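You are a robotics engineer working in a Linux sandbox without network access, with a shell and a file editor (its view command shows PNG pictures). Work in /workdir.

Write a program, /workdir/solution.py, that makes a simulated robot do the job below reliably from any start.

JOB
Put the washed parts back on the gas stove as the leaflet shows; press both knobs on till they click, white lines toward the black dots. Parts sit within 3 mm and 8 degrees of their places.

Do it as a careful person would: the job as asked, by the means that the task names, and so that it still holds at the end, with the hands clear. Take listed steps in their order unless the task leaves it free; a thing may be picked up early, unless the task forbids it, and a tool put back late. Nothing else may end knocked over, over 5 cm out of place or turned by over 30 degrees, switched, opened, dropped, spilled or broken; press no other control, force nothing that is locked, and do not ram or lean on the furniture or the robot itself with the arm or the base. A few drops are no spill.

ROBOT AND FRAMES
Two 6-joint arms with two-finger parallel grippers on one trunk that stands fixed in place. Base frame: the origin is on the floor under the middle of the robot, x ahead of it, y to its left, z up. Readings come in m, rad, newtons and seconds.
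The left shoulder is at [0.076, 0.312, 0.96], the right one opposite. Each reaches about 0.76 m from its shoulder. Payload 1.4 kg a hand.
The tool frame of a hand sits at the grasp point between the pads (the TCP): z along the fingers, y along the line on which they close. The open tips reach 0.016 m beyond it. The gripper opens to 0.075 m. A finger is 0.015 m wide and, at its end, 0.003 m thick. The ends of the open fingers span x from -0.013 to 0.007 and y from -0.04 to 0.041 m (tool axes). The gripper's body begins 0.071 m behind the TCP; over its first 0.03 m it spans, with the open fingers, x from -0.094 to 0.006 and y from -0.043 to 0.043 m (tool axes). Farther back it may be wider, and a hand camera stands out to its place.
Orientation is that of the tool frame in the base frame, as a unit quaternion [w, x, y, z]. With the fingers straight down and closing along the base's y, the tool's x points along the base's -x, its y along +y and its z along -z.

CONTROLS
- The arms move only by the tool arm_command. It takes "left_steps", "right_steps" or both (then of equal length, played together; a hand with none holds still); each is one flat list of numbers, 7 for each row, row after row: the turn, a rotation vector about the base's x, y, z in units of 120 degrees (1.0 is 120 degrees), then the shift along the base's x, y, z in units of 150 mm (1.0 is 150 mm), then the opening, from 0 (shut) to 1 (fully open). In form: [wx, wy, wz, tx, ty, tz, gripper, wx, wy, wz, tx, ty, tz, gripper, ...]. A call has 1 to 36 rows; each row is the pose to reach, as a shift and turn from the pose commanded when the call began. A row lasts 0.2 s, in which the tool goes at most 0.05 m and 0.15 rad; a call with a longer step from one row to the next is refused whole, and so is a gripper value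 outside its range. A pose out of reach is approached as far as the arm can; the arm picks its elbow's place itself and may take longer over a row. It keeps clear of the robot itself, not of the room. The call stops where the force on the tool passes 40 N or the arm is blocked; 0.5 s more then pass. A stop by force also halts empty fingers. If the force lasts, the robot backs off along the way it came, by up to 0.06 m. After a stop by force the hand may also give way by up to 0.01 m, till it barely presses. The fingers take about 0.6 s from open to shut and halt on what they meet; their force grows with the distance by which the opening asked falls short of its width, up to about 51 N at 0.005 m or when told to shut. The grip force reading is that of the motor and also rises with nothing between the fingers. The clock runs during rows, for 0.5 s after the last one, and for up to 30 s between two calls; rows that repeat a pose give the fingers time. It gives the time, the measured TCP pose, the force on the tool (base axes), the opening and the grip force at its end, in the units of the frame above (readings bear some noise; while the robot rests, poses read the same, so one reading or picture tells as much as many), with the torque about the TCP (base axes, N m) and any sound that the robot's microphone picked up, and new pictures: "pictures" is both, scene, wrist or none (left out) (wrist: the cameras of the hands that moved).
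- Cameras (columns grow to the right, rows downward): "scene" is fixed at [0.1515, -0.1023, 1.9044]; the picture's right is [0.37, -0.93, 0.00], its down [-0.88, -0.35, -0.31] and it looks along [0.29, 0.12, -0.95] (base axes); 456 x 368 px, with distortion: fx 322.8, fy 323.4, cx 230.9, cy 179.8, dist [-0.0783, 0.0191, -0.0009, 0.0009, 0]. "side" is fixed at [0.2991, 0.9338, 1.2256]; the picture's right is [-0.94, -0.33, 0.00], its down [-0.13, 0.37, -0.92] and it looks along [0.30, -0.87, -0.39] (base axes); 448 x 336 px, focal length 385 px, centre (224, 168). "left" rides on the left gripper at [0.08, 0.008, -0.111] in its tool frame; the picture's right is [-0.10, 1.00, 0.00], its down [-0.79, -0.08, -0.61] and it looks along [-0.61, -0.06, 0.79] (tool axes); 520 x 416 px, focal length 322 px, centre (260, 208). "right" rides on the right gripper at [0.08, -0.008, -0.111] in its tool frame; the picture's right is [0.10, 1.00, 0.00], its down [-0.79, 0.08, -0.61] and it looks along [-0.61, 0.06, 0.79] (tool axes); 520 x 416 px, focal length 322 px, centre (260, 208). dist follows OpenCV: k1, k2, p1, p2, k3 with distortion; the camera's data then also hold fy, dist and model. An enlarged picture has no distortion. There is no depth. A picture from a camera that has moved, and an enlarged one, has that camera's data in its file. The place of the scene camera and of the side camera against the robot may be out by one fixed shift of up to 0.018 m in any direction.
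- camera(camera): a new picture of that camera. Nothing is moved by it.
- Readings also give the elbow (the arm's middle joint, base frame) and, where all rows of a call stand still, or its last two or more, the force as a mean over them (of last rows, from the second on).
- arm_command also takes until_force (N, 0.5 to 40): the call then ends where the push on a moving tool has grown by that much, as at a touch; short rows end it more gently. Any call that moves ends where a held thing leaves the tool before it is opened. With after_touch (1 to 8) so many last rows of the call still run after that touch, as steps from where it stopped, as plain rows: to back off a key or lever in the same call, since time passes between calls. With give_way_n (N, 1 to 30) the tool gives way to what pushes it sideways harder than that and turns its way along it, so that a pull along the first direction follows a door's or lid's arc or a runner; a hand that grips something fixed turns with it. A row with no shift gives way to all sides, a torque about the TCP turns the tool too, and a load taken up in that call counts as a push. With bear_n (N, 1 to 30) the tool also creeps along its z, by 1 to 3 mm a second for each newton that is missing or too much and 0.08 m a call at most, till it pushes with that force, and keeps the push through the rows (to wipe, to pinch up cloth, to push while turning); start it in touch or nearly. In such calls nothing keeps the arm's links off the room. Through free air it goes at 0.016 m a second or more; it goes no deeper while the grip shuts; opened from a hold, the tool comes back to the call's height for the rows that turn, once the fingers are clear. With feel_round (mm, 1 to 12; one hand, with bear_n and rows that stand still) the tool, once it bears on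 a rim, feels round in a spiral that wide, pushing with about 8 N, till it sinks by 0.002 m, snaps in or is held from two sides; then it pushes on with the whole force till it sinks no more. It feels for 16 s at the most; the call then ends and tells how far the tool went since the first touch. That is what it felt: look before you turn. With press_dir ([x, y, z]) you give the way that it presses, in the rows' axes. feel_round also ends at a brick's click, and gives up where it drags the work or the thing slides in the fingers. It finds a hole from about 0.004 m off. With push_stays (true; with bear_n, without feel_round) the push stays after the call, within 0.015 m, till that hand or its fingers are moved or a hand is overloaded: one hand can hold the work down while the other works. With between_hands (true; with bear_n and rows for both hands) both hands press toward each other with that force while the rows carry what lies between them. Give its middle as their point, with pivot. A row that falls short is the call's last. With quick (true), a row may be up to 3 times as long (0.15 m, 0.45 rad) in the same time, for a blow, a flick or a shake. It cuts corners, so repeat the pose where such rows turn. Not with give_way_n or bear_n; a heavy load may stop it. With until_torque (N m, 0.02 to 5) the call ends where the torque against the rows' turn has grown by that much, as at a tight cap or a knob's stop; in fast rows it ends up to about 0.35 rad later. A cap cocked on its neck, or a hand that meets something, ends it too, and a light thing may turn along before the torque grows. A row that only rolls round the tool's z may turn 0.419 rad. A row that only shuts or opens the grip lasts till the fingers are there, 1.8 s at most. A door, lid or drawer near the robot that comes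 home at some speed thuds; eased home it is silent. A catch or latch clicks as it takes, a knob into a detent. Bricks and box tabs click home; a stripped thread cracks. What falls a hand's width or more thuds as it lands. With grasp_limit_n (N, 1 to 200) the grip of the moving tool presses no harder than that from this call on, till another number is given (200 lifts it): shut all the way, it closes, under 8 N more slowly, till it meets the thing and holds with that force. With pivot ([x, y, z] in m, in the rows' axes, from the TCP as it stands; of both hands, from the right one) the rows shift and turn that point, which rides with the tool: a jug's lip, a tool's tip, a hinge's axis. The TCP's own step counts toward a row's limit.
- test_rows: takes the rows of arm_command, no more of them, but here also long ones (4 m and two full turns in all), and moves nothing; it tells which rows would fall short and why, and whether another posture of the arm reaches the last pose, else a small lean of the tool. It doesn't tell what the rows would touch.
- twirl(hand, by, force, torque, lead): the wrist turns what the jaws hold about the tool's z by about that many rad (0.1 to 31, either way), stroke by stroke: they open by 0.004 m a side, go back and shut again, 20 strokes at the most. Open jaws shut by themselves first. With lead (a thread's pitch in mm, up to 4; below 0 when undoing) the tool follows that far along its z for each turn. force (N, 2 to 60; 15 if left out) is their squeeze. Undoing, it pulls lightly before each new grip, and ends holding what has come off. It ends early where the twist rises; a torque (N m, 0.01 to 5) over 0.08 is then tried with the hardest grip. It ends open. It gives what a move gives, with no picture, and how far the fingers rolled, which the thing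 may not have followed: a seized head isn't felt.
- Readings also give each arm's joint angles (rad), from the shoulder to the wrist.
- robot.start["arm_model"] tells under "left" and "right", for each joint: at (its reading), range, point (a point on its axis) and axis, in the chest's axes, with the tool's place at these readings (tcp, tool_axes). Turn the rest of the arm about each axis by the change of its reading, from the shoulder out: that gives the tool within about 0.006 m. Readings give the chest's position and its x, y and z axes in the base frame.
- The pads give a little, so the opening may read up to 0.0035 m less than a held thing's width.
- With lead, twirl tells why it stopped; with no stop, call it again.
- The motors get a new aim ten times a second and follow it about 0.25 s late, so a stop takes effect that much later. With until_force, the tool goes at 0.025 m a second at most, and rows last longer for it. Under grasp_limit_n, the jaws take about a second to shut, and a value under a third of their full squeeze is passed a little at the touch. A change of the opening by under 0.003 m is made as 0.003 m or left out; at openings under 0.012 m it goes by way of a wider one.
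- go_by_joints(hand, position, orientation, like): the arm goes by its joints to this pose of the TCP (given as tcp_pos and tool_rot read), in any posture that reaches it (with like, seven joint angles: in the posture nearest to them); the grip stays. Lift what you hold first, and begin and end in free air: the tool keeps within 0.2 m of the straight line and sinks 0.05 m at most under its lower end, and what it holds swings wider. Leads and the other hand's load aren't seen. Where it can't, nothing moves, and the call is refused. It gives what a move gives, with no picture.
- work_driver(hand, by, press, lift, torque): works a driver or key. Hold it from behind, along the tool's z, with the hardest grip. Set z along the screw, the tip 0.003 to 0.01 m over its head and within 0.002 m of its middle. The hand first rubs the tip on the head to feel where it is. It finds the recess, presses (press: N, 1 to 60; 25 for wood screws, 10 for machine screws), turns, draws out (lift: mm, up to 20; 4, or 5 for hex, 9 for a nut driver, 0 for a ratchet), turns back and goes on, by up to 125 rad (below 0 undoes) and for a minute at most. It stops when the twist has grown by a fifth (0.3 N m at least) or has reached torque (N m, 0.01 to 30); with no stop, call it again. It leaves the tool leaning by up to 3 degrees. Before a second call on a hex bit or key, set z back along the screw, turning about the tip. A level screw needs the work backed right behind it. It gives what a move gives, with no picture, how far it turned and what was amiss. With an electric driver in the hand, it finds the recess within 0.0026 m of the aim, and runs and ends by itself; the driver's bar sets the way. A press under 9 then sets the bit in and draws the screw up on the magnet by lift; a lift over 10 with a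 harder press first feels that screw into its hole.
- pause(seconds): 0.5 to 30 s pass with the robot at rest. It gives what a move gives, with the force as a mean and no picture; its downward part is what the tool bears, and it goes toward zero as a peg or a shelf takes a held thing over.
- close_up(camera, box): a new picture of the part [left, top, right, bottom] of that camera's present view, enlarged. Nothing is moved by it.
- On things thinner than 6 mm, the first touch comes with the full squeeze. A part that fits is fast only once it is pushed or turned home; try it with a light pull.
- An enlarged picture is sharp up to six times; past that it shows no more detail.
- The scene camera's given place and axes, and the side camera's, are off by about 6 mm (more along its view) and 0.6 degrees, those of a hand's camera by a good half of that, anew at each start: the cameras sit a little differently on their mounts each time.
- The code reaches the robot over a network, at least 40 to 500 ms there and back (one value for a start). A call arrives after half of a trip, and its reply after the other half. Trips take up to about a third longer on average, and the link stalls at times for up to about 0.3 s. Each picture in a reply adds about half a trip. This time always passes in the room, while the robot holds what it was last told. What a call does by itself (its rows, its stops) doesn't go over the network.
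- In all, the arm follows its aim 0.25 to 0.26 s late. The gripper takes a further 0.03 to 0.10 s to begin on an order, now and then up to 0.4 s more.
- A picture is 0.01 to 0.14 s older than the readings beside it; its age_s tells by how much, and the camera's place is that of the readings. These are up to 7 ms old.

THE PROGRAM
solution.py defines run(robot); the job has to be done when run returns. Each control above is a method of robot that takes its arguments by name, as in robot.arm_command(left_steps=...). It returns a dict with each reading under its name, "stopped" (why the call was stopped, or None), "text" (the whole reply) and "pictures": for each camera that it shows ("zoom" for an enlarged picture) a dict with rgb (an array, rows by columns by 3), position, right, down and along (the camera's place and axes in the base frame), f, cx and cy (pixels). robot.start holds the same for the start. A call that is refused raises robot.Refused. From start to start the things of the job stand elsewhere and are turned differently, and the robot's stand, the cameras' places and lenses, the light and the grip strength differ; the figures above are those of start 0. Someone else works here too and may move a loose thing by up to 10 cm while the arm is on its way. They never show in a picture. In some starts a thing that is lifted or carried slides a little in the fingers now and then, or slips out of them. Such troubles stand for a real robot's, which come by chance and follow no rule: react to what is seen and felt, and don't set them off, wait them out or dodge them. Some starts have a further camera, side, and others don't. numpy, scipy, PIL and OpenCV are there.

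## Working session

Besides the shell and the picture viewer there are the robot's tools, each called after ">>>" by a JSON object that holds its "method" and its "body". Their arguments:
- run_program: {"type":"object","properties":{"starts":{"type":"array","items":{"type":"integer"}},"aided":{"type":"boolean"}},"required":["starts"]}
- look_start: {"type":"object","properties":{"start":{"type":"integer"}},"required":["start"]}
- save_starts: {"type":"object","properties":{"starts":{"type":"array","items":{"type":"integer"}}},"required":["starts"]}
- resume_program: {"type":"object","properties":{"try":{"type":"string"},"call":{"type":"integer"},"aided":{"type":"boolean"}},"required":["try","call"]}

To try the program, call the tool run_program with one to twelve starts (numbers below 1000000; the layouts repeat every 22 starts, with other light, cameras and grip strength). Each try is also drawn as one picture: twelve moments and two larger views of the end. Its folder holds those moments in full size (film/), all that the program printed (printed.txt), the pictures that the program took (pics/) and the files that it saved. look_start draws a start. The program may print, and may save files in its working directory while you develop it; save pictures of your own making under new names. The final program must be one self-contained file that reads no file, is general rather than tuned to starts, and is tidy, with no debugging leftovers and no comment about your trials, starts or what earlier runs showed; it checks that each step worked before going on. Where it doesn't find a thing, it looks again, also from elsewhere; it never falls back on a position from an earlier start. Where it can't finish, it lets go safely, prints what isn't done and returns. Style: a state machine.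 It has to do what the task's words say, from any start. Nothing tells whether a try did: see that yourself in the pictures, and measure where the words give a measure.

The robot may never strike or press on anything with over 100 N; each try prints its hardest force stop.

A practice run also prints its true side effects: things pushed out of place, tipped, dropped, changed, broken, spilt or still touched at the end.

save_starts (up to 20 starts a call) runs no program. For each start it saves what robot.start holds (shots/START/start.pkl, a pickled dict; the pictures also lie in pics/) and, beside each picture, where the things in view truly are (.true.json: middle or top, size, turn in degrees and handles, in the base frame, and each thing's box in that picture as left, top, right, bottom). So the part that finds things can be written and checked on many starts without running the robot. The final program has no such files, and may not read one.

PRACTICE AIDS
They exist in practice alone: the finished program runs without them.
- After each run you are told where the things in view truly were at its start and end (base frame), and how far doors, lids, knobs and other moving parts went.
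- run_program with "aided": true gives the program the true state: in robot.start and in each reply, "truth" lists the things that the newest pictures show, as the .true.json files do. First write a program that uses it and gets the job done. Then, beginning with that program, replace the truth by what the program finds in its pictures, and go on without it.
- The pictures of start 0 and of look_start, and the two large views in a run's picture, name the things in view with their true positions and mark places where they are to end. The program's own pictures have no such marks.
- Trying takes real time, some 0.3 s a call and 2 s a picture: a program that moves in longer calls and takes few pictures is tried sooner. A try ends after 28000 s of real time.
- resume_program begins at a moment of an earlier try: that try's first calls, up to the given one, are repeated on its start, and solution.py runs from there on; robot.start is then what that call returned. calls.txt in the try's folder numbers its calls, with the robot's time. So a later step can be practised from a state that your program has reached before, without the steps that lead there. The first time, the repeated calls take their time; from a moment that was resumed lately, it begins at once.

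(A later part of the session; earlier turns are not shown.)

```bash
cd /workdir && cat src/f_arm.py
```

```text
# ---------------------------------------------------------------- the arms

class Posture:
    """The joints of an arm that put its tool at a pose, or at each pose of a stack."""
    UPPER_ARM, FOREARM, FULL_STRETCH = 0.264, np.hypot(0.245, 0.06), 0.506

    def __init__(self, base, T):
        self.base, self.tool = base, T
        x, y, z = (T[..., :3, k] for k in range(3))
        self.wrist = T[..., :3, 3] - 0.044 * x - 0.1663 * z
        away = self.wrist - base
        self.azimuth = np.arctan2(away[..., 1], away[..., 0])
        self.out = np.stack([np.cos(self.azimuth), np.sin(self.azimuth), 0 * self.azimuth], -1)
        self.across = np.cross(UP, self.out)
        self.side = np.arcsin(np.clip(np.sum(z * self.across, -1), -1, 1))
        self.pitch = np.arctan2(np.sum(z * self.out, -1), -z[..., 2])
        self.hinge = self.in_plane(self.pitch)
        self.roll = np.arctan2(np.sum(self.hinge * y, -1), -np.sum(self.hinge * x, -1))
        radial = np.hypot(away[..., 0], away[..., 1]) - 0.02 - 0.074 * np.sin(self.pitch)
        height = away[..., 2] + 0.074 * np.cos(self.pitch)
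        self.stretch = np.hypot(radial, height)
        self.rise = np.arctan2(height, radial)
        self.upper_rise = self.rise + self.corner(self.UPPER_ARM, self.FOREARM)
        self.bend = self.rise - self.corner(self.FOREARM, self.UPPER_ARM) - np.arctan2(0.06, 0.245) + np.pi / 2 - self.pitch

    def in_plane(self, rise):
        return np.cos(rise)[..., None] * self.out + np.sin(rise)[..., None] * UP

    def corner(self, near, far):
        return np.arccos(np.clip((near ** 2 + self.stretch ** 2 - far ** 2) / (2 * near * self.stretch), -1, 1))

    def strain(self):
        """Zero for an easy posture, about one for each limit that is near, infinite beyond one."""
        nearness = np.stack([(self.stretch - 0.45) / (self.FULL_STRETCH - 0.45), (0.26 - self.stretch) / 0.06,
                             (abs(self.roll) - 1.5) / 0.47, (abs(self.bend) - 1.2) / 0.22, (abs(self.side) - 0.6) / 0.6])
        return np.where(nearness.max(0) > 1, np.inf, np.sum(np.maximum(nearness, 0) ** 3, 0))

    def error_rates(self):
        """How the tool's true pose departs from the reading for each unit of each known kind of error."""
        tcp, R = self.tool[..., :3, 3], self.tool[..., :3, :3]
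        shoulder = self.base + 0.02 * self.out
        level = [0 * tcp + axis for axis in np.eye(3)]
        pitches = [shoulder, shoulder + self.UPPER_ARM * self.in_plane(self.upper_rise),
                   shoulder + self.stretch[..., None] * self.in_plane(self.rise)]
        loaded = [(point, self.across) for point in pitches] + [(self.wrist, self.hinge)]
        weight = tcp + R @ (-0.044, 0, -0.11)

        def swing(point, axis):
            return np.concatenate([np.cross(axis, tcp - point), axis], -1)

        def slide(axis):
            return np.concatenate([axis, 0 * axis], -1)

        rates = [swing(*joint) for joint in loaded + [(self.wrist, R[..., 2])]]
        rates += [swing(point, axis) * np.sum(np.cross(UP, weight - point) * axis, -1)[..., None] / 0.4 for point, axis in loaded]
        for point, axes in ((self.base, level), (tcp, [R[..., k] for k in range(3)]), (tcp, level)):
            rates += [slide(axis) for axis in axes] + [swing(point, axis) for axis in axes]
        return np.stack(rates, -1)


def wrist_rotation(azimuth, pitch, side, roll):
    return Rotation.from_euler("ZYX", [azimuth, -pitch, side]).as_matrix() @ np.diag([-1.0, 1.0, -1.0]) @ about_z(roll)


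def facing(position, heading, lean):
    """A tool pose with level jaws and fingers that lean toward the heading."""
    return pose(position, wrist_rotation(heading, lean, 0, 0))


class Calibration:
    """Learns from landmarks how an arm's true pose differs from its readings (a Kalman filter).

    The errors are offsets and sag of the joints, a shift and turn of the arm's base and of its tool,
    and play, which holds only until the arm has moved on.
    """
    PLAY = spread(1.0, 0.6, 0.15, 0.2)
    FIRST_DOUBT = np.diag(np.r_[np.array([1.2, 1.2, 2.5, 1.5, 1.5, 0.4, 0.4, 0.4, 0.4]) * DEG,
                                spread(20, 25, 1.5, 1.2), spread(3, 3, 0.5, 1.2), PLAY] ** 2)

    def __init__(self, base):
        self.base = base
        self.errors = np.r_[np.zeros(5), np.full(4, 0.5 * DEG), np.zeros(18)]
        self.doubt = self.FIRST_DOUBT.copy()

    def true(self, reading):
        return nudged(reading, Posture(self.base, reading).error_rates() @ self.errors)

    def reading(self, true, rounds=3):
        reading = true
        for _ in range(rounds):
            reading = nudged(true, -Posture(self.base, reading).error_rates() @ self.errors)
        return reading

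    def covariance(self, reading):
        rates = Posture(self.base, reading).error_rates()
        return rates @ self.doubt @ rates.T

    def distrust(self):
        self.doubt += 0.25 * self.FIRST_DOUBT

    def forget_play(self, distance):
        keep = np.r_[np.ones(21), np.full(6, np.exp(-distance / 0.15))]
        self.errors *= keep
        self.doubt *= np.outer(keep, keep)
        self.doubt[21:, 21:] += np.diag(self.PLAY ** 2) * (1 - keep[-1] ** 2)

    def learn(self, reading, true, noise):
        rates = Posture(self.base, reading).error_rates()
        gain = self.doubt @ rates.T @ np.linalg.inv(rates @ self.doubt @ rates.T + noise)
        self.errors += gain @ (difference(true, reading) - rates @ self.errors)
        self.doubt -= gain @ rates @ self.doubt
        self.doubt = (self.doubt + self.doubt.T) / 2


class Mishap(Exception):
    """A move did not end as it should: the arm was stopped, or what it held has gone."""

    def __init__(self, arm, why):
        super().__init__(why)
        self.arm = arm


class Arm:
    """One arm. Poses given to it and by it are true poses in the world, not readings."""
    ROW_SHIFT, ROW_TURN = 0.04, 0.13

    def __init__(self, robot, name):
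        self.robot, self.name = robot, name
        self.sign = 1 if name == "left" else -1
        self.base = np.array(robot.start["chest position"]) + (0.06, 0.3 * self.sign, 0)
        self.calibration = Calibration(self.base)
        self.reading = None
        self.clicked = False    # whether a click was heard since this was last cleared
        self.swaying = False
        self.take(robot.start)
        self.command = self.reading
        self.opening = 75.0
        self.lens = View(robot.start["pictures"][name], inverse(self.reading))
        self.mount = np.eye(4)

    def take(self, reply):
        w, x, y, z = reply[f"{self.name}_tool_rot"]
        before, self.reading = self.reading, pose(reply[f"{self.name}_tcp_pos"], Rotation.from_quat([x, y, z, w]).as_matrix())
        if before is not None:
            step = difference(self.reading, before)
            self.calibration.forget_play(length(step[:3]) + 0.15 * length(step[3:]))
        self.clicked |= any(sound in str(reply.get("heard")) for sound in ("snap", "click"))
        self.width = reply[f"{self.name}_grip_width"] / MM
        self.force = np.array(reply[f"{self.name}_contact_force"])

    @property
    def tool(self):
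        return self.calibration.true(self.reading)

    @property
    def lag(self):
        """How far the arm rests above its command: it grows as the hand presses down on something."""
        return self.reading[2, 3] - self.command[2, 3]

    @property
    def loaded(self):
        return self.opening == 0 and self.width > 2.5

    def strain(self, tools):
        return Posture(self.base, self.calibration.reading(tools, 1)).strain()

    # -- moving

    def play(self, commands, opening=None, **options):
        """Send poses as rows."""
        self.opening = self.opening if opening is None else opening
        self.swaying = True
        while commands:
            rows = []
            for command in commands[:36]:
                step = difference(command, self.command)
                if length(step[3:]) > 2.0:
                    break
                rows.append([*step[3:] / (120 * DEG), *step[:3] / 0.15, min(self.opening / 75, 1.0)])
            try:
                reply = self.robot.arm_command(**{f"{self.name}_steps": np.ravel(rows).tolist()}, **options)
            except self.robot.Refused as refusal:
                raise Mishap(self, str(refusal)) from refusal
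            self.take(reply)
            self.command, commands = commands[len(rows) - 1], commands[len(rows):]
            if reply["stopped"]:
                self.command = self.reading
                raise Mishap(self, reply["stopped"])

    def allow_for_sag(self):
        """In free air: count further moves from where the arm has come to rest, if that is far from its command."""
        if length(difference(self.command, self.reading)[:3]) > 5 * MM:
            self.command = self.reading

    def rows(self, start, end, pace):
        step = difference(end, start)
        count = int(np.ceil(max(length(step[:3]) / pace, length(step[3:]) / self.ROW_TURN, 1)))
        return [blend(start, end, (k + 1) / count) for k in range(count)]

    def within_reach(self, reading):
        """The pose leaned and drawn back toward the shoulder as far as it has to be."""
        for _ in range(2):
            posture = Posture(self.base, reading)
            too_far = max(posture.stretch - Posture.FULL_STRETCH - 0.003, 0) / np.cos(posture.rise)
            reading = nudged(reading, np.r_[-too_far * posture.out, -max(posture.bend - 1.43, 0) * posture.across])
        return reading

    def move(self, tool, pace=0.02, **options):
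        """Go to a pose in a straight line."""
        commands = self.rows(self.command, self.within_reach(self.calibration.reading(tool)), pace)
        self.play(commands + commands[-1:], **options)

    def nudge(self, step, pace=0.01):
        self.play(self.rows(self.command, nudged(self.command, step), pace))

    def miss(self, tool):
        """The step from where the hand rests to a pose."""
        return difference(self.calibration.reading(tool), self.reading)

    def settle(self, tool, tolerance, tries):
        """Correct the command until the soft joints really rest at the pose."""
        for _ in range(tries):
            miss = self.miss(tool)
            if length(miss[:3]) < tolerance and length(miss[3:]) < 0.6 * DEG:
                return
            self.nudge(miss)

    def sink(self, tool, tries):
        """Settle from above without turning back up, so that the joints' friction keeps its direction."""
        for _ in range(tries):
            miss = self.miss(tool)
            if length(miss[:2]) < 0.6 * MM and -1.5 * MM < miss[2] < 2 * MM and length(miss[3:]) < 0.5 * DEG:
                return
            miss[2] = np.clip(0.6 * miss[2], -6 * MM, 0) if miss[2] < 2 * MM else miss[2]
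            self.nudge(miss)
            self.trace("sink", tool)  #D
            if length(difference(self.command, self.reading)[:3]) > 13 * MM:
                raise Mishap(self, "something holds the hand back")

    def trace(self, what, goal):  #D
        print(f"      {what}", (difference(self.tool, goal) / spread(1, 1, 1, 1)).round(1), "lag", (difference(self.command, self.reading)[:3] / MM).round(1), "F", self.force.round())  #D
  #D
    def grip(self, opening):
        self.play([self.command] * 2, opening)

    def travel(self, goal, terrain, load=np.zeros((0, 3)), opening=None):
        """Go to a pose in an arch over the terrain, with the points of what the hand carries."""
        points = np.vstack([hand_cloud(round(max(self.width, opening or 0))), load])
        ends = self.command, self.within_reach(self.calibration.reading(goal))
        angles = [np.array([p.azimuth, p.pitch, p.side, p.roll]) for p in (Posture(self.base, end) for end in ends)]
        run = ends[1][:3, 3] - ends[0][:3, 3]
        count = int(max(length(run) / 0.03, length(angles[1] - angles[0]) / 0.11)) + 2
        shares = np.linspace(0, 1, count)
        path = np.array([pose(ends[0][:3, 3] + s * run, wrist_rotation(*(angles[0] + s * (angles[1] - angles[0])))) for s in shares])
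        for _ in range(3):
            lifts = np.maximum(terrain.lift(apply(self.calibration.true(path), points)) + 12 * MM, 0)
            path[:, 2, 3] = arch(path[:, 2, 3] + lifts)
            path = np.array([self.within_reach(T) for T in path])
        commands = [self.command]
        for index, command in enumerate([*path, ends[1]]):
            gap = difference(command, commands[-1])
            if length(gap) > 1e-4:
                commands += self.rows(commands[-1], command, self.ROW_SHIFT)
                if index in (0, count - 1):
                    commands.append(command)
        self.play(commands[1:] + [ends[1]], opening)
        self.allow_for_sag()

    # -- seeing

    def aim(self, views, screens=()):
        """Place pictures just taken by the hand's camera in the world, behind the hand and other screens."""
        tool = self.tool
        for view in views:
            view.camera = tool @ self.mount @ inverse(self.reading) @ view.reported
            view.screens = [(hand_screen(round(self.width)), tool, 1.5 * MM), *screens]
        return views

    def steady(self):
        """Let the soft arm come to rest, so that its camera is where the readings put it."""
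        if self.swaying:
            self.take(self.robot.pause(seconds=1.3))
            self.swaying = False

    def picture(self):
        self.steady()
        return self.robot.camera(camera=self.name)["pictures"][self.name]

    def close_up(self, points):
        """An enlarged picture of the region that holds these points of the world."""
        self.steady()
        lens = self.lens
        pixels = lens.project(apply(inverse(self.tool @ self.mount), points))
        half = lens.size / 2 * np.clip((np.ptp(pixels, axis=0) / lens.size).max(), 1 / 6, 1)
        middle = np.clip((pixels.min(0) + pixels.max(0)) / 2, half, lens.size - half)
        return self.robot.close_up(camera=self.name, box=np.r_[middle - half, middle + half].tolist())["pictures"]["zoom"]

    def learn(self, landmark, seen, covariance):
        """Take into account that a landmark of known pose was seen elsewhere."""
        tool = self.tool
        carry = lever(tool[:3, 3] - landmark[:3, 3])
        self.calibration.learn(self.reading, landmark @ inverse(seen) @ tool, carry @ covariance @ carry.T)

    def doubt_at(self, point):
        """Covariance of the pose in which the camera sees a thing at this point."""
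        carry = lever(point - self.tool[:3, 3])
        return carry @ self.calibration.covariance(self.reading) @ carry.T

    def find_mount(self):
        """Learn how the camera really sits from where it sees the open fingers; true if it does see them."""
        fingers = finger_edges(round(self.width))
        view = View(self.picture(), inverse(self.reading))
        starts = []
        for depth in (0.93, 0.965, 1.0, 1.035, 1.07):
            T = pose(view.eye * (1 - depth))
            starts += [pose(swung(T, view, shift)[:3, 3]) for _, shift in best_shifts(fingers, T, view, 10 * MM, 0.5 * MM)]
        fit = max((refine(fingers, T, [view], spread(5, 5, 0.4, 0.4), np.eye(4), 1.5 * MM) for T in starts), key=lambda f: f.score)
        print(f"  mount {self.name} s{fit.score:.2f}", (difference(fit.pose, np.eye(4)) / spread(1, 1, 1, 1)).round(1))  #D
        if fit.score > 0.45:
            self.mount = inverse(fit.pose)
        return fit.score > 0.45


def arch(heights):
    """The lowest profile without a dip that stays above the heights."""
    rising = np.maximum.accumulate(heights)
    falling = np.maximum.accumulate(heights[::-1])[::-1]
    return np.minimum(rising, falling)
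```

```bash
cd /workdir && cat src/g_find.py
```

```text
# ---------------------------------------------------------------- finding things

WORK_AREA = (0.33, 0.87), (-0.74, 0.62)
SURVEY_SCALE = 900          # pixels per metre on the table


def survey_boxes(picture):
    """Overlapping parts of the scene camera's view that together cover the work area."""
    view = View(picture)
    spots = lattice(*WORK_AREA, (TABLE_HEIGHT,), 0.03)
    local = (spots - view.eye) @ view.camera[:3, :3]
    pixels = cv2.projectPoints(local, np.zeros(3), np.zeros(3),
                               np.array([[view.focal, 0, view.centre[0]], [0, view.focal, view.centre[1]], [0, 0, 1]]),
                               np.array(picture.get("dist", np.zeros(5)), float))[0][:, 0]
    half = view.size / 2 * view.scale(spots.mean(0)) / SURVEY_SCALE
    middles = lattice(*zip(half, view.size - half), (0,), 6)[:, :2]
    covers = np.all(abs(middles[:, None] - pixels) < 0.9 * half, 2)
    left, worth, boxes = covers.any(0), 1 / np.maximum(covers.sum(0), 1), []
    while left.any():
        best = np.argmax(covers[:, left] @ worth[left] ** 2)
        left &= ~covers[best]
        boxes.append(np.r_[middles[best] - half, middles[best] + half].tolist())
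    return boxes


def mosaic(pictures):
    """Enlarged pictures of one camera, joined into one that looks straight down."""
    tiles = [View(picture) for picture in pictures]
    eye, (xs, ys) = tiles[0].eye, WORK_AREA
    size = np.array([np.ptp(ys) + 0.04, np.ptp(xs) + 0.04]) * SURVEY_SCALE
    whole = View(dict(position=eye, right=(0, -1, 0), down=(-1, 0, 0), along=(0, 0, -1), f=SURVEY_SCALE * (eye[2] - TABLE_HEIGHT),
                      cx=(ys[1] + 0.02 - eye[1]) * SURVEY_SCALE, cy=(xs[1] + 0.02 - eye[0]) * SURVEY_SCALE,
                      rgb=np.zeros((int(size[1]), int(size[0]), 3), np.float32)))
    grid = np.dstack(np.meshgrid(*map(np.arange, whole.size)))
    rays = np.dstack([(grid - whole.centre) / whole.focal, np.ones(grid.shape[:2])]) @ whole.camera[:3, :3].T
    total, weights = np.zeros_like(whole.rgb), np.full(grid.shape[:2], 1e-6, np.float32)
    for tile in tiles:
        pixels = tile.project(eye + rays).astype(np.float32)
        weight = np.clip(np.minimum(pixels, tile.size - 1 - pixels).min(2), 0, 60) ** 2
        logs = np.log(cv2.remap(tile.rgb, pixels, None, cv2.INTER_CUBIC) + np.float32(25))
        shared = (weight > 4) & (weights > 4)
        if shared.sum() > 500:
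            logs += np.median(total[shared] / weights[shared, None] - logs[shared])
        total += logs * weight[..., None]
        weights += weight
    whole.rgb = np.where(weights[..., None] > 0.01, np.exp(total / weights[..., None]) - 25, 100).astype(np.float32)
    return whole


def at_height(T, view, z):
    """A pose slid along the camera's ray to a height."""
    ray = T[:3, 3] - view.eye
    return shifted(T, ray * (z - T[2, 3]) / ray[2])


def matches(shape, guesses, view, reach, cell):
    """Each guess slid across the picture to where it fits best: (score, pose) pairs, the best first."""
    found = [(score, shifted(T, view.camera[:3, :2] @ shift / view.scale(T[:3, 3])))
             for T in guesses for score, shift in best_shifts(shape, T, view, reach, cell)]
    return sorted(found, key=lambda pair: -pair[0])


def find_stove(view):
    guesses = [pose((0.6, 0, TABLE_HEIGHT + STOVE_HEIGHT + dz), about_z(yaw * DEG))
               for yaw in range(-24, 25, 3) for dz in (-0.02, 0.02)]
    starts = [T for _, T in matches(STOVE, guesses, view, 0.35, 4 * MM)[:4]]
    return best_fit(STOVE, starts, [view], spread(20, 30, 0.01, 3), 8 * MM)


def follow_stove(stove, view):
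    """Where the stove stands in a later picture from above, should it have been shoved."""
    guesses = [stove @ pose(rotation=about_z(yaw * DEG)) for yaw in range(-12, 13, 2)]
    starts = [at_height(T, view, stove[2, 3]) for _, T in matches(STOVE, guesses, view, 0.12, 3 * MM)[:2]]
    return best_fit(STOVE, [stove] + starts, [view], spread(20, 0.01, 0.01, 3), 5 * MM)


def refind_stove(stove, views, doubt):
    """Fit the stove in pictures from a camera whose pose is in doubt by this covariance."""
    sigma, error = spread(20, 20, 4, 4), np.sqrt(np.trace(doubt[:3, :3]))
    fit = refine(STOVE, stove, views, sigma, window=np.clip(2 * error, 2.5 * MM, 8 * MM), rounds=12)
    if fit.score > 0.6 or (fit.score > 0.45 and error < 3 * MM):
        return fit
    steps = np.random.default_rng(0).multivariate_normal(np.zeros(6), doubt + np.diag(spread(2, 2, 0.5, 0.5) ** 2), 80)
    found = [(score, swung(T, views[0], shift)) for T in (nudged(stove, step) for step in steps)
             for score, shift in best_shifts(STOVE, T, views[0], np.clip(2 * error, 0.01, 0.05), 3 * MM)]
    starts = [refine(STOVE, T, views, sigma, window=10 * MM).pose for _, T in sorted(found, key=lambda pair: -pair[0])[:6]]
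    return best_fit(STOVE, starts + [fit.pose], views, sigma, 5 * MM)


def find_boards(view, stove):
    """The best fitting board on each side of the stove."""
    boards = []
    for side in (1, -1):
        middle = apply(stove, (-0.04, 0.335 * side, BOARD_HEIGHT - STOVE_HEIGHT))
        guesses = [pose(middle, about_z(yaw_of(stove) + yaw * DEG)) for yaw in range(-30, 31, 2)]
        starts = [T for _, T in matches(BOARD_EDGES, guesses, view, 0.12, 3 * MM)[:5]]
        boards.append(best_fit(BOARD_EDGES, starts, [view], spread(10, 1, 0.01, 3), 6 * MM))
    return boards


def stances(kind, spot, tilts):
    """The ways in which a part may rest on a spot of the ground, tipped to any side by the tilts."""
    tips = [turn(tilt * DEG * np.array([np.cos(a), np.sin(a), 0])) for tilt in tilts
            for a in np.linspace(0, 2 * np.pi, int(1 + 22 * np.sin(tilt * DEG)), endpoint=False)]
    turns = [R @ about_z(yaw * DEG) for R in tips for yaw in (range(0, 180, 20) if kind is KNOB else (0,))]
    return [pose(spot - np.r_[(R @ kind.middle)[:2], (kind.core.sparse_cloud @ R.T)[:, 2].min()], R) for R in turns]


def white_line_ahead(view, T):
    """Above zero where the knob's fin is brighter at its front end than at its back."""
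    ahead, behind = (np.median(view.colours(apply(T, lattice(xs, (-1, 1), (24,)) * MM))) for xs in ((4, 15), (-15, -4)))
    return ahead - behind


def slots_high(kind, view, T):
    """Above zero where the dark slots in a crown's wall lie nearer to its top than to its bottom."""
    eye = apply(inverse(T), view.eye)
    angles = np.arctan2(eye[1], eye[0]) + np.linspace(-0.8, 0.8, 160)
    stripes = []
    for z in (12.3 * MM, 3.7 * MM):
        shades = view.colours(apply(T, np.c_[kind.radius * np.cos(angles), kind.radius * np.sin(angles), z + 0 * angles]))[:, :1]
        stripes.append(np.mean(abs(shades - cv2.blur(shades, (1, 31)))))
    return np.log(stripes[0] / stripes[1])


def spigot_shows(view, T):
    """How clearly the rim of a cap's spigot is seen, were the cap to lie overturned like this."""
    eye = apply(inverse(T), view.eye)
    a = np.arctan2(eye[1], eye[0]) + np.linspace(-1.5, 1.5, 50)
    pixels, normals = view.trace(T, np.c_[11.5 * np.cos(a), 11.5 * np.sin(a), -5.8 + 0 * a] * MM, np.c_[-np.sin(a), np.cos(a), 0 * a])
    return np.median(view.profiles(pixels, normals, np.linspace(-1.2, 1.2, 9) * MM * view.scale(T[:3, 3]), 1.6).max(1))


def colour_fits(kind, view, T):
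    """Whether the picture shows brass if, and only if, the part is a crown."""
    a = np.arange(24) * np.pi / 12
    radius = 0.8 * kind.core.cloud[:, 0].max()
    red, _, blue = np.median(view.colours(apply(T, np.c_[radius * np.cos(a), radius * np.sin(a), 5 * MM + 0 * a])), 0)
    warmth = red - blue + 0.6 * max(red - 5.0, 0)    # glare bleaches the colour
    return warmth > 0.5 or blue > 5.3 if kind in CROWNS else warmth < 0.68


def right_way_up(kind, fit, view, sigma):
    """A fit of a disc, turned over if it looks more like that."""
    over = refine(kind.shape, fit.pose @ pose(UP * (16 if kind in CROWNS else 6.5) * MM, turn([np.pi, 0, 0])), [view], sigma, window=1.5 * MM)
    upper, lower = sorted((fit, over), key=lambda f: tilt_of(f.pose))
    if kind in CROWNS:
        return lower if slots_high(kind, view, upper.pose) < -0.3 else upper
    if tilt_of(upper.pose) > 55 * DEG:
        return max(upper, lower, key=lambda f: f.merit)
    return lower if spigot_shows(view, lower.pose) > 2.2 else upper


def with_yaw(kind, fit, view, sigma):
    """From a fit of a part's core, the fit of the whole part at its best yaw."""
    if not kind.period:
        return fit
    yaws = (0, 180) if kind is KNOB else range(0, 360, 6)
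    guesses = [fit.pose @ pose(rotation=about_z(yaw * DEG)) for yaw in yaws]
    if kind is KNOB:
        fits = [refine(kind.shape, T, [view], sigma, window=1.5 * MM) for T in guesses]
        return max(fits, key=lambda f: f.merit + 30 * white_line_ahead(view, f.pose))
    guesses.sort(key=lambda T: -refine(kind.shape, T, [view], sigma, rounds=1, window=2.5 * MM).merit)
    return best_fit(kind.shape, guesses[:4], [view], sigma, 2.5 * MM)


def mirrored(kind, T, view):
    """A disc tipped the other way about the line of sight, where it looks much the same."""
    top = apply(T, UP * kind.shape.cloud[:, 2].max())
    R = turn(np.pi * (top - view.eye) / length(top - view.eye))
    return pose(top - R @ top, R) @ T


def recognise(kind, view, guesses, reach, sigma, effort=7):
    """The best fit of a small part near the guesses, marked down if its colour is wrong."""
    starts = [T for _, T in matches(kind.core, guesses, view, reach, 1.5 * MM)[:effort ** 2]]
    fit = best_fit(kind.core, starts, [view], sigma, 3 * MM)
    if not kind.period:
        fit = max(fit, refine(kind.core, mirrored(kind, fit.pose, view), [view], sigma, window=2 * MM), key=lambda f: f.credit)
    fit = with_yaw(kind, polish(kind.core, fit, [view], sigma, np.minimum(spread(3, 5, 7, 5), 1.2 * sigma), 3 * effort), view, sigma)
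    return fit if colour_fits(kind, view, fit.pose) else Fit(fit.pose, fit.score / 2, fit.merit / 3)


def track(kind, view, guess, sigma):
    """Fit a part whose pose is known within sigma."""
    starts = [guess] + [swung(guess, view, shift) for _, shift in best_shifts(kind.shape, guess, view, 3 * sigma[0], MM, 2)]
    fit = best_fit(kind.shape, starts, [view], sigma, 2.5 * MM, guess)
    return polish(kind.shape, fit, [view], sigma, 0.7 * sigma, 10, guess)


def peaks(scores, least, gap):
    """The pixels of a map's peaks, the highest first."""
    while True:
        _, score, _, at = cv2.minMaxLoc(scores)
        if score < least:
            return
        cv2.circle(scores, at, gap, 0.0, -1)
        yield np.array(at, float)


def round_spots(view, level):
    """Pixels at which a picture that looks straight down shows something like a circle."""
    directions = view.field(2)
    scores = np.zeros(directions.shape[:2], np.float32)
    for radius in np.arange(11, 35, 1.5) * MM * view.scale(np.array([*view.eye[:2], level])) / 2:
        v, u = np.mgrid[-20:21, -20:21]
        ring, angle = np.exp(-2 * (np.hypot(u, v) - radius) ** 2), 2 * np.arctan2(v, u)
        match = sum(cv2.filter2D(directions[..., k], -1, ring * wave(angle) / ring.sum()) for k, wave in enumerate((np.cos, np.sin)))
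        scores = np.maximum(scores, match)
    return [2 * pixel for pixel in peaks(scores, 0.15, 7)]


class Change:
    """How a picture from above differs from an earlier one."""

    def __init__(self, view, before):
        ratios = cv2.GaussianBlur(np.log(view.rgb + 25) - np.log(before.rgb + 25), (0, 0), 1.5)
        self.view, self.amounts = view, abs(ratios - np.median(ratios, (0, 1))).max(2)

    def at(self, points):
        return cv2.remap(self.amounts, self.view.project(points).astype(np.float32)[None], None, cv2.INTER_LINEAR).mean() > 0.1

    def spots(self, explained):
        """Pixels at which it differs most, other than round the explained points."""
        amounts = self.amounts.copy()
        for pixel in self.view.project(explained):
            cv2.circle(amounts, tuple(np.rint(pixel).astype(int).tolist()), 7, 0.0, -1)
        return list(peaks(cv2.GaussianBlur(amounts, (0, 0), 8), 0.15, 35))


def find_supports(view, spots, reach):
    """Fits of a pan support round the spots, in a picture that looks straight down."""
    fits = []
    for spot in spots:
        guesses = [pose(spot, about_z(yaw * DEG)) for yaw in range(0, 90, 3)]
        fits += [(SUPPORT, fit_support(T, [view], 6 * MM)) for _, T in matches(SUPPORT.shape, guesses, view, reach, 3 * MM)[:3]]
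    return fits


def grounded(kind, T, view, ground):
    """A pose slid along the camera's ray until the part rests on the ground."""
    return at_height(T, view, T[2, 3] - ground.drop(apply(T, kind.shape.sparse_cloud)))


def find_small_parts(view, kinds, spots):
    """Fits of each kind at each spot, as (kind, fit) pairs. A spot that is well explained is done with."""
    found = []
    for spot in spots:
        if not any(fit.merit > 110 and flat_distance(fit.pose[:3, 3], spot) < kind.radius for kind, fit in found):
            found += [(kind, recognise(kind, view, stances(kind, spot, (0, 30) if kind is KNOB else (0, 25, 50)),
                                       10 * MM, spread(5, 2, 6, 10), 3 if kind is KNOB else 2)) for kind in kinds]
    return found


def search_harder(view, kind, hints, spots):
    """Fits of a part that was missed: however it lies at the hints, which count even if nothing fits, and tipped at the spots."""
    fits = [Fit(stances(kind, spot, (0,))[0], 0, kind.least_merit - rank) for rank, spot in enumerate(hints)]
    if kind is not SUPPORT:
        fits += [recognise(kind, view, stances(kind, spot, range(0, steepest + 1, 20)), 20 * MM, spread(5, 2, 6, 10), 4)
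                 for group, steepest in ((hints, 180), (spots, 60)) for spot in group]
    return [(kind, fit) for fit in fits]


def claim_one_thing(kind, T, other, other_pose):
    """Whether two parts at these poses would be the same thing in a picture from above."""
    return (kind is SUPPORT) == (other is SUPPORT) and flat_distance(T[:3, 3], other_pose[:3, 3]) < (0.1 if kind is SUPPORT else 0.033)


def goes_on(kind, other):
    return kind in CAPS and other in CROWNS + BODIES or kind in CROWNS and other in BODIES


def fit_support(guess, views, reach):
    """Fit a pan support, whose thin bars can hold a fit one edge off, from many starts."""
    sigma = spread(8, 5, 4, 4)
    tips = [np.array([0, 0, 0, x, y, z]) * DEG for x, y, z in itertools.product((-4, 0, 4), (-4, 0, 4), (-2, 0, 2))]
    starts = [T for _, T in matches(SUPPORT.shape, [nudged(guess, tip) for tip in tips], views[0], reach, 2 * MM)[:5]]
    fit = best_fit(SUPPORT.shape, starts, views, sigma, 4 * MM, guess)
    return polish(SUPPORT.shape, fit, views, sigma, spread(3, 3, 2, 1.5), 12, guess)
```

```bash
cd /workdir && cat src/h_plan.py
```

```text
# ---------------------------------------------------------------- what is where

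@dataclass(eq=False)
class Part:
    kind: Kind
    burner: int                 # 1 for the left one, -1 for the right one
    pose: np.ndarray = None     # None while it is in the hand or not found
    seated: bool = False
    clicked: bool = False
    tries: int = 0
    lost_at: list = field(default_factory=list)         # where it left the hand
    not_found_at: list = field(default_factory=list)    # where a hand went for it in vain
    failed: list = field(default_factory=list)          # the grips and twists that have not served

    @property
    def name(self):
        return f"{self.kind.name} of the {'left' if self.burner > 0 else 'right'} burner"

    @property
    def middle(self):
        return apply(self.pose, self.kind.middle)


class Table:
    """The stove, the boards and the parts, as far as they have been seen."""
    REST = np.array([-0.115, 0, 0])     # free space on the stove's top, where a part can change hands or grips

    def __init__(self, stove, boards):
        self.stove, self.boards = stove, boards
        self.level = stove[2, 3] - STOVE_HEIGHT
        self.parts = [Part(kind, burner) for step in LEAFLET for kind, burner in zip(step, (1, -1))]
        self.first_view, self.first_seen = None, []

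    def move_stove(self, stove):
        for part in self.parts:
            if part.seated:
                part.pose = stove @ inverse(self.stove) @ part.pose
        self.stove = stove

    def seat(self, part):
        return self.stove @ pose(np.add(part.kind.seat, (0, part.burner * BURNER_Y * MM, 0)))

    def rest(self, part):
        return self.stove @ pose(self.REST - UP * part.kind.shape.cloud[:, 2].min())

    def in_place(self, part):
        miss = difference(part.pose, self.seat(part))
        askew = abs(wrap(yaw_of(part.pose) - yaw_of(self.stove), part.kind.period)) if part.kind.period else 0
        if part.kind is KNOB:
            return part.clicked and length(miss[:3]) < 8 * MM
        level = tilt_of(part.pose) < (1.8 if part.kind is SUPPORT else 4) * DEG
        return level and length(miss[:2]) < 7.5 * MM and miss[2] < 1.8 * MM and askew < 7 * DEG

    def beneath(self, part):
        """The parts that this one is stacked on."""
        stacked = part.kind in CROWNS + CAPS
        return [other for other in self.parts if stacked and other.seated and other.burner == part.burner]

    def ground(self):
        """The wide level faces on which a part may lie."""
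        terrain = Terrain(self.level)
        terrain.add_slab(apply(self.stove, np.array(PLATE) * MM))
        for board in self.boards:
            terrain.add_slab(apply(board, np.array(BOARD) * MM))
        return terrain

    def terrain(self, *without):
        terrain = self.ground()
        terrain.add_cloud(apply(self.stove, STOVE.cloud))
        for board in self.boards:
            terrain.add_slab(apply(board, np.array(SOCKET) * MM))
        for part in self.parts:
            if part.pose is not None and part not in without:
                terrain.add_cloud(apply(part.pose, part.kind.shape.cloud))
        return terrain

    def on_stove(self, point):
        x, y, _ = apply(inverse(self.stove), point) / MM
        return PLATE[0][0] < x < PLATE[2][0] and abs(y) < PLATE[2][1]

    def vain_visits(self, kind, T):
        """How often a hand has gone for such a part at this pose and not got it."""
        return sum(flat_distance(apply(T, kind.middle), spot) < 0.025 for part in self.parts if part.kind is kind for spot in part.not_found_at)

    def toll(self, kind, T, change):
        """What speaks against a part at this pose: vain visits, and a picture that is as it was with no such part there."""
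        known = any(kind is other and claim_one_thing(kind, T, other, its) for other, its in self.first_seen)
        scenery = not known and not change.at(apply(T, kind.shape.sparse_cloud))
        return kind.least_merit * (0.6 * self.vain_visits(kind, T) + (scenery and bool(self.first_seen)))

    def spots_to_search(self, view, change):
        """Spots on the ground: hints at a part that has moved, and others at which something round lies."""
        ground = self.ground()
        loose = [part for part in self.parts if not part.seated]

        def on_ground(pixel):
            floor = ground.under(view.on_level(pixel, self.level + 0.03))[2]
            return view.on_level(pixel, floor + 0.018) - 0.018 * UP

        def beside_stove(spot):
            x, y, _ = apply(inverse(self.stove), spot)
            return -0.27 < x < 0.24 and abs(y) < 0.57 and (abs(y) > 0.2 or x < -0.15)

        placed = self.first_seen + [(part.kind, part.pose) for part in self.parts if part.seated]
        explained = np.vstack([np.zeros((0, 3))] + [apply(T, kind.shape.sparse_cloud) for kind, T in placed])
        hints = [on_ground(pixel) for pixel in change.spots(explained)[:4]] + [spot for part in loose for spot in part.lost_at]
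        former = [ground.under(part.middle) for part in loose if part.pose is not None]
        rounds = [on_ground(pixel) for pixel in round_spots(view, self.level + 0.026)]
        rounds = [spot for spot in rounds if beside_stove(spot) or any(flat_distance(spot, lead) < 0.05 for lead in hints + former)]
        return hints, rounds[:30] + former

    def share_out(self, found, change):
        """The best of the (kind, fit) pairs that claim no thing twice, one at most for each part that is not seated."""
        chosen, wanted = [], [part.kind for part in self.parts if not part.seated]
        for kind, fit in found:
            fit.toll = self.toll(kind, fit.pose, change)
        for kind, fit in sorted(found, key=lambda pair: -pair[1].credit):
            rivals = [(other, its.pose) for other, its in chosen]
            rivals += [(part.kind, part.pose) for part in self.parts if part.seated and not goes_on(kind, part.kind)]
            if kind in wanted and not any(claim_one_thing(kind, fit.pose, *rival) for rival in rivals):
                wanted.remove(kind)
                chosen.append((kind, fit))
        return chosen

    def locate(self, view):
        """Give each part that is not seated its likeliest pose, from a picture from above."""
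        self.first_view = self.first_view or view
        change = Change(view, self.first_view)
        loose = [part for part in self.parts if not part.seated]
        kinds = list(dict.fromkeys(part.kind for part in loose))
        hints, spots = self.spots_to_search(view, change)
        found = find_small_parts(view, [kind for kind in kinds if kind is not SUPPORT], spots + hints)
        if SUPPORT in kinds:
            sides = [apply(self.stove, (0, 0.4 * side, BOARD_HEIGHT / 2 - STOVE_HEIGHT)) for side in (1, -1)]
            found += find_supports(view, sides, 0.2) + find_supports(view, [self.stove[:3, 3]] if self.first_seen else [], 0.22)
        seen = [kind for kind, fit in self.share_out(found, change) if kind.shown_by(fit) and fit.credit > 1.3 * kind.least_merit]
        for kind in kinds:
            if seen.count(kind) < sum(part.kind is kind for part in loose):
                print("  searching harder for", kind.name)  #D
                found += search_harder(view, kind, hints, spots)
        chosen = self.share_out(found, change)
        for part in loose:
            part.pose = None
        for kind, fit in sorted(chosen, key=lambda pair: (not self.on_stove(pair[1].pose[:3, 3]), -pair[1].pose[1, 3])):
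            part = next(part for part in loose if part.kind is kind and part.pose is None)
            part.pose = grounded(kind, fit.pose, view, self.ground())
            print(f"  found {part.name} s{fit.score:.2f} m{fit.merit:.0f} c{fit.credit:.0f} t{tilt_of(fit.pose)/DEG:.0f}", (difference(part.pose, self.stove)[:3] / MM).round())  #D
        self.first_seen = self.first_seen or [(part.kind, part.pose) for part in loose if part.pose is not None]


# ---------------------------------------------------------------- how to move a part

LEANS, HEADINGS = np.arange(-90, 91, 5), np.arange(0, 360, 10)
YAWS = np.array([pose(rotation=about_z(heading * DEG)) for heading in HEADINGS])
WRIST_TURNS = np.array([pose(rotation=wrist_rotation(0, *np.array(angles) * DEG))
                        for angles in itertools.product(range(-60, 81, 10), range(-60, 61, 15), range(-105, 106, 15))])
CHANGE_OF_HAND, CHANGE_OF_GRIP, TIPPING = 1.0, 2.5, 9.0     # costs of detours, in the units of an arm's strain


def backed(tools, distance):
    return tools @ pose((0, 0, -distance))


def tool_costs(arm, tools, opening, terrain, rise):
    """How awkward it is to open or shut the hand at each pose, with the way there and away."""
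    costs = arm.strain(tools) + 0.3 * (arm.strain(shifted(tools, rise * UP)) + arm.strain(backed(tools, 0.04)))
    fine = np.isfinite(costs)
    if fine.any():
        room = np.min([terrain.clearance(apply(backed(tools[fine], back), hand_cloud(round(opening))))
                       for back in (0, 0.012, 0.03)], 0)
        costs[fine] += np.where(room < -1.5 * MM, np.inf, 2 * np.maximum(1 - room / (6 * MM), 0) ** 2)
    return costs


@lru_cache(None)
def holds(grip, twist=(0, 0)):
    """Tool poses in a part's frame by lean and heading, and what each costs in itself."""
    tools = np.array([YAWS @ grip.tool(0, lean, twist) for lean in LEANS])
    leaning = (LEANS / 70) ** 2 if grip.from_below else np.where(abs(LEANS - 15) <= 55, ((LEANS - 15) / 40) ** 2, np.inf)
    costs = np.where(np.isin(HEADINGS, grip.headings), grip.cost, np.inf) + leaning[:, None]
    return tools, costs + (twist != (0, 0)) * (0.7 + (length(twist) / 15) ** 2 / 2)


@dataclass
class Grasp:
    arm: Arm
    grip: Grip
    twist: tuple
    opening: float
    tool: np.ndarray            # where the open hand goes, in the part's frame
    shut: np.ndarray            # where it is in that frame once the part has followed the jaws
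    cost: float


class Route:
    """Plans how a part gets to its seat: straight there, or by way of the rest on the stove's top."""

    def __init__(self, table, arms, part):
        self.table, self.arms, self.part, kind = table, arms, part, part.kind
        self.origin = table.ground().under(part.middle)
        self.rise = kind.entry + 0.012
        self.places = {"seat": table.seat(part), "rest": table.rest(part)}
        self.around, self.around_seat = table.terrain(part), table.terrain(part, *table.beneath(part))
        self.costs = {(name, arm, grip): self.hold_costs(name, place, arm, grip, (0, 0))
                      for name, place in self.places.items() for arm in arms for grip in kind.grips}
        alike = HEADINGS % round(kind.period / DEG) == 0 if kind.period else HEADINGS >= 0
        self.remaining = {"seat": np.where(alike, 0, np.inf), "rest": np.full(len(HEADINGS), np.inf)}
        for _ in range(0 if kind is SUPPORT else 2):
            ways = [(self.costs["rest", arm, grip], self.onward(arm, grip) + holds(grip)[1]) for arm in arms for grip in kind.grips]
            self.remaining["rest"] = CHANGE_OF_GRIP + np.min([[(np.roll(there, -k, -1) + on).min() for k in range(len(HEADINGS))]
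                                                              for there, on in ways], 0)

    def costs_at(self, name, arm, tools, opening):
        if name != "seat":
            return tool_costs(arm, tools, opening, self.around, self.rise)
        too_flat = np.maximum(np.arccos(np.clip(-tools[:, 2, 2], -1, 1)) / DEG - self.part.kind.lean, 0)
        return tool_costs(arm, tools, opening, self.around_seat, self.rise) + (too_flat / 5) ** 2

    def hold_costs(self, name, place, arm, grip, twist):
        tools, own = holds(grip, twist)
        costs, allowed = own.copy(), np.isfinite(own)
        costs[allowed] = self.costs_at(name, arm, place @ tools[allowed], self.opening(grip, twist))
        return costs

    def opening(self, grip, twist):
        return min(75, grip.opening + 0.5 * length(twist))

    def onward(self, arm, grip):
        """For each hold, the cost of the best way on from there. The last resort is to let the part tip upright."""
        tools = holds(grip)[0]
        upright_at = np.arctan2(-tools[..., 2, 0], -tools[..., 2, 2])
        tipping = TIPPING + np.maximum(abs(wrap(upright_at - 15 * DEG)) - 55 * DEG, 0) / (6 * DEG)
        return np.min([tipping] + [np.roll(self.costs[name, arm, grip], -k, -1) + cost for name, costs in self.remaining.items()
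                                   for k, cost in enumerate(costs)], 0)

    def best_grasp(self, present):
        """The best way to take the part where it lies now; None if it is out of reach."""
        best = None
        for arm, grip in itertools.product(self.arms, self.part.kind.grips):
            onward = self.onward(arm, grip) + CHANGE_OF_HAND * (present not in (arm, None))
            for twist in ((0, 0), *grip.twists):
                tools, own = holds(grip, twist)
                own = own + self.part.failed.count((grip, twist))
                if best is None or (own + onward).min() < best.cost:
                    total = self.hold_costs("origin", self.part.pose, arm, grip, twist) + own + onward
                    at = np.unravel_index(np.argmin(total), total.shape)
                    if total[at] < (best.cost if best else np.inf):
                        best = Grasp(arm, grip, twist, self.opening(grip, twist), tools[at], holds(grip)[0][at], total[at])
        return best

    def release_costs(self, name, grasp, tools):
        return self.costs_at(name, grasp.arm, tools, grasp.grip.opening)

    def best_place(self, grasp, hold, names):
        """Where to put the part, now that it is held so: the place's name and the part's pose there."""
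        options = []
        for name in names:
            costs = self.remaining[name] + self.release_costs(name, grasp, self.places[name] @ YAWS @ hold)
            options.append((costs.min(), name, self.places[name] @ YAWS[np.argmin(costs)]))
        cost, name, place = min(options, key=lambda option: option[0])
        return (name, place) if np.isfinite(cost) else ("rest", self.most_upright(grasp, hold))

    def most_upright(self, grasp, hold):
        """A pose in which the part can be let go so that it tips as upright as this hold allows."""
        kind, options = self.part.kind, []
        for spot in [self.origin] + [apply(self.table.stove, Table.REST)] * (kind is not SUPPORT):
            azimuth = np.arctan2(*(spot - grasp.arm.base)[1::-1])
            places = pose(rotation=about_z(azimuth)) @ WRIST_TURNS @ inverse(hold)
            lowest = apply(places, kind.shape.sparse_cloud)[..., 2].min(1)
            places = shifted(places, spot - np.c_[apply(places, kind.middle[None])[:, 0, :2], lowest])
            costs = self.release_costs("rest", grasp, places @ hold) + (np.arccos(np.clip(places[:, 2, 2], -1, 1)) / (15 * DEG)) ** 2
            options.append((costs.min(), places[np.argmin(costs)]))
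        cost, place = min(options, key=lambda option: option[0])
        return place if np.isfinite(cost) else None
```

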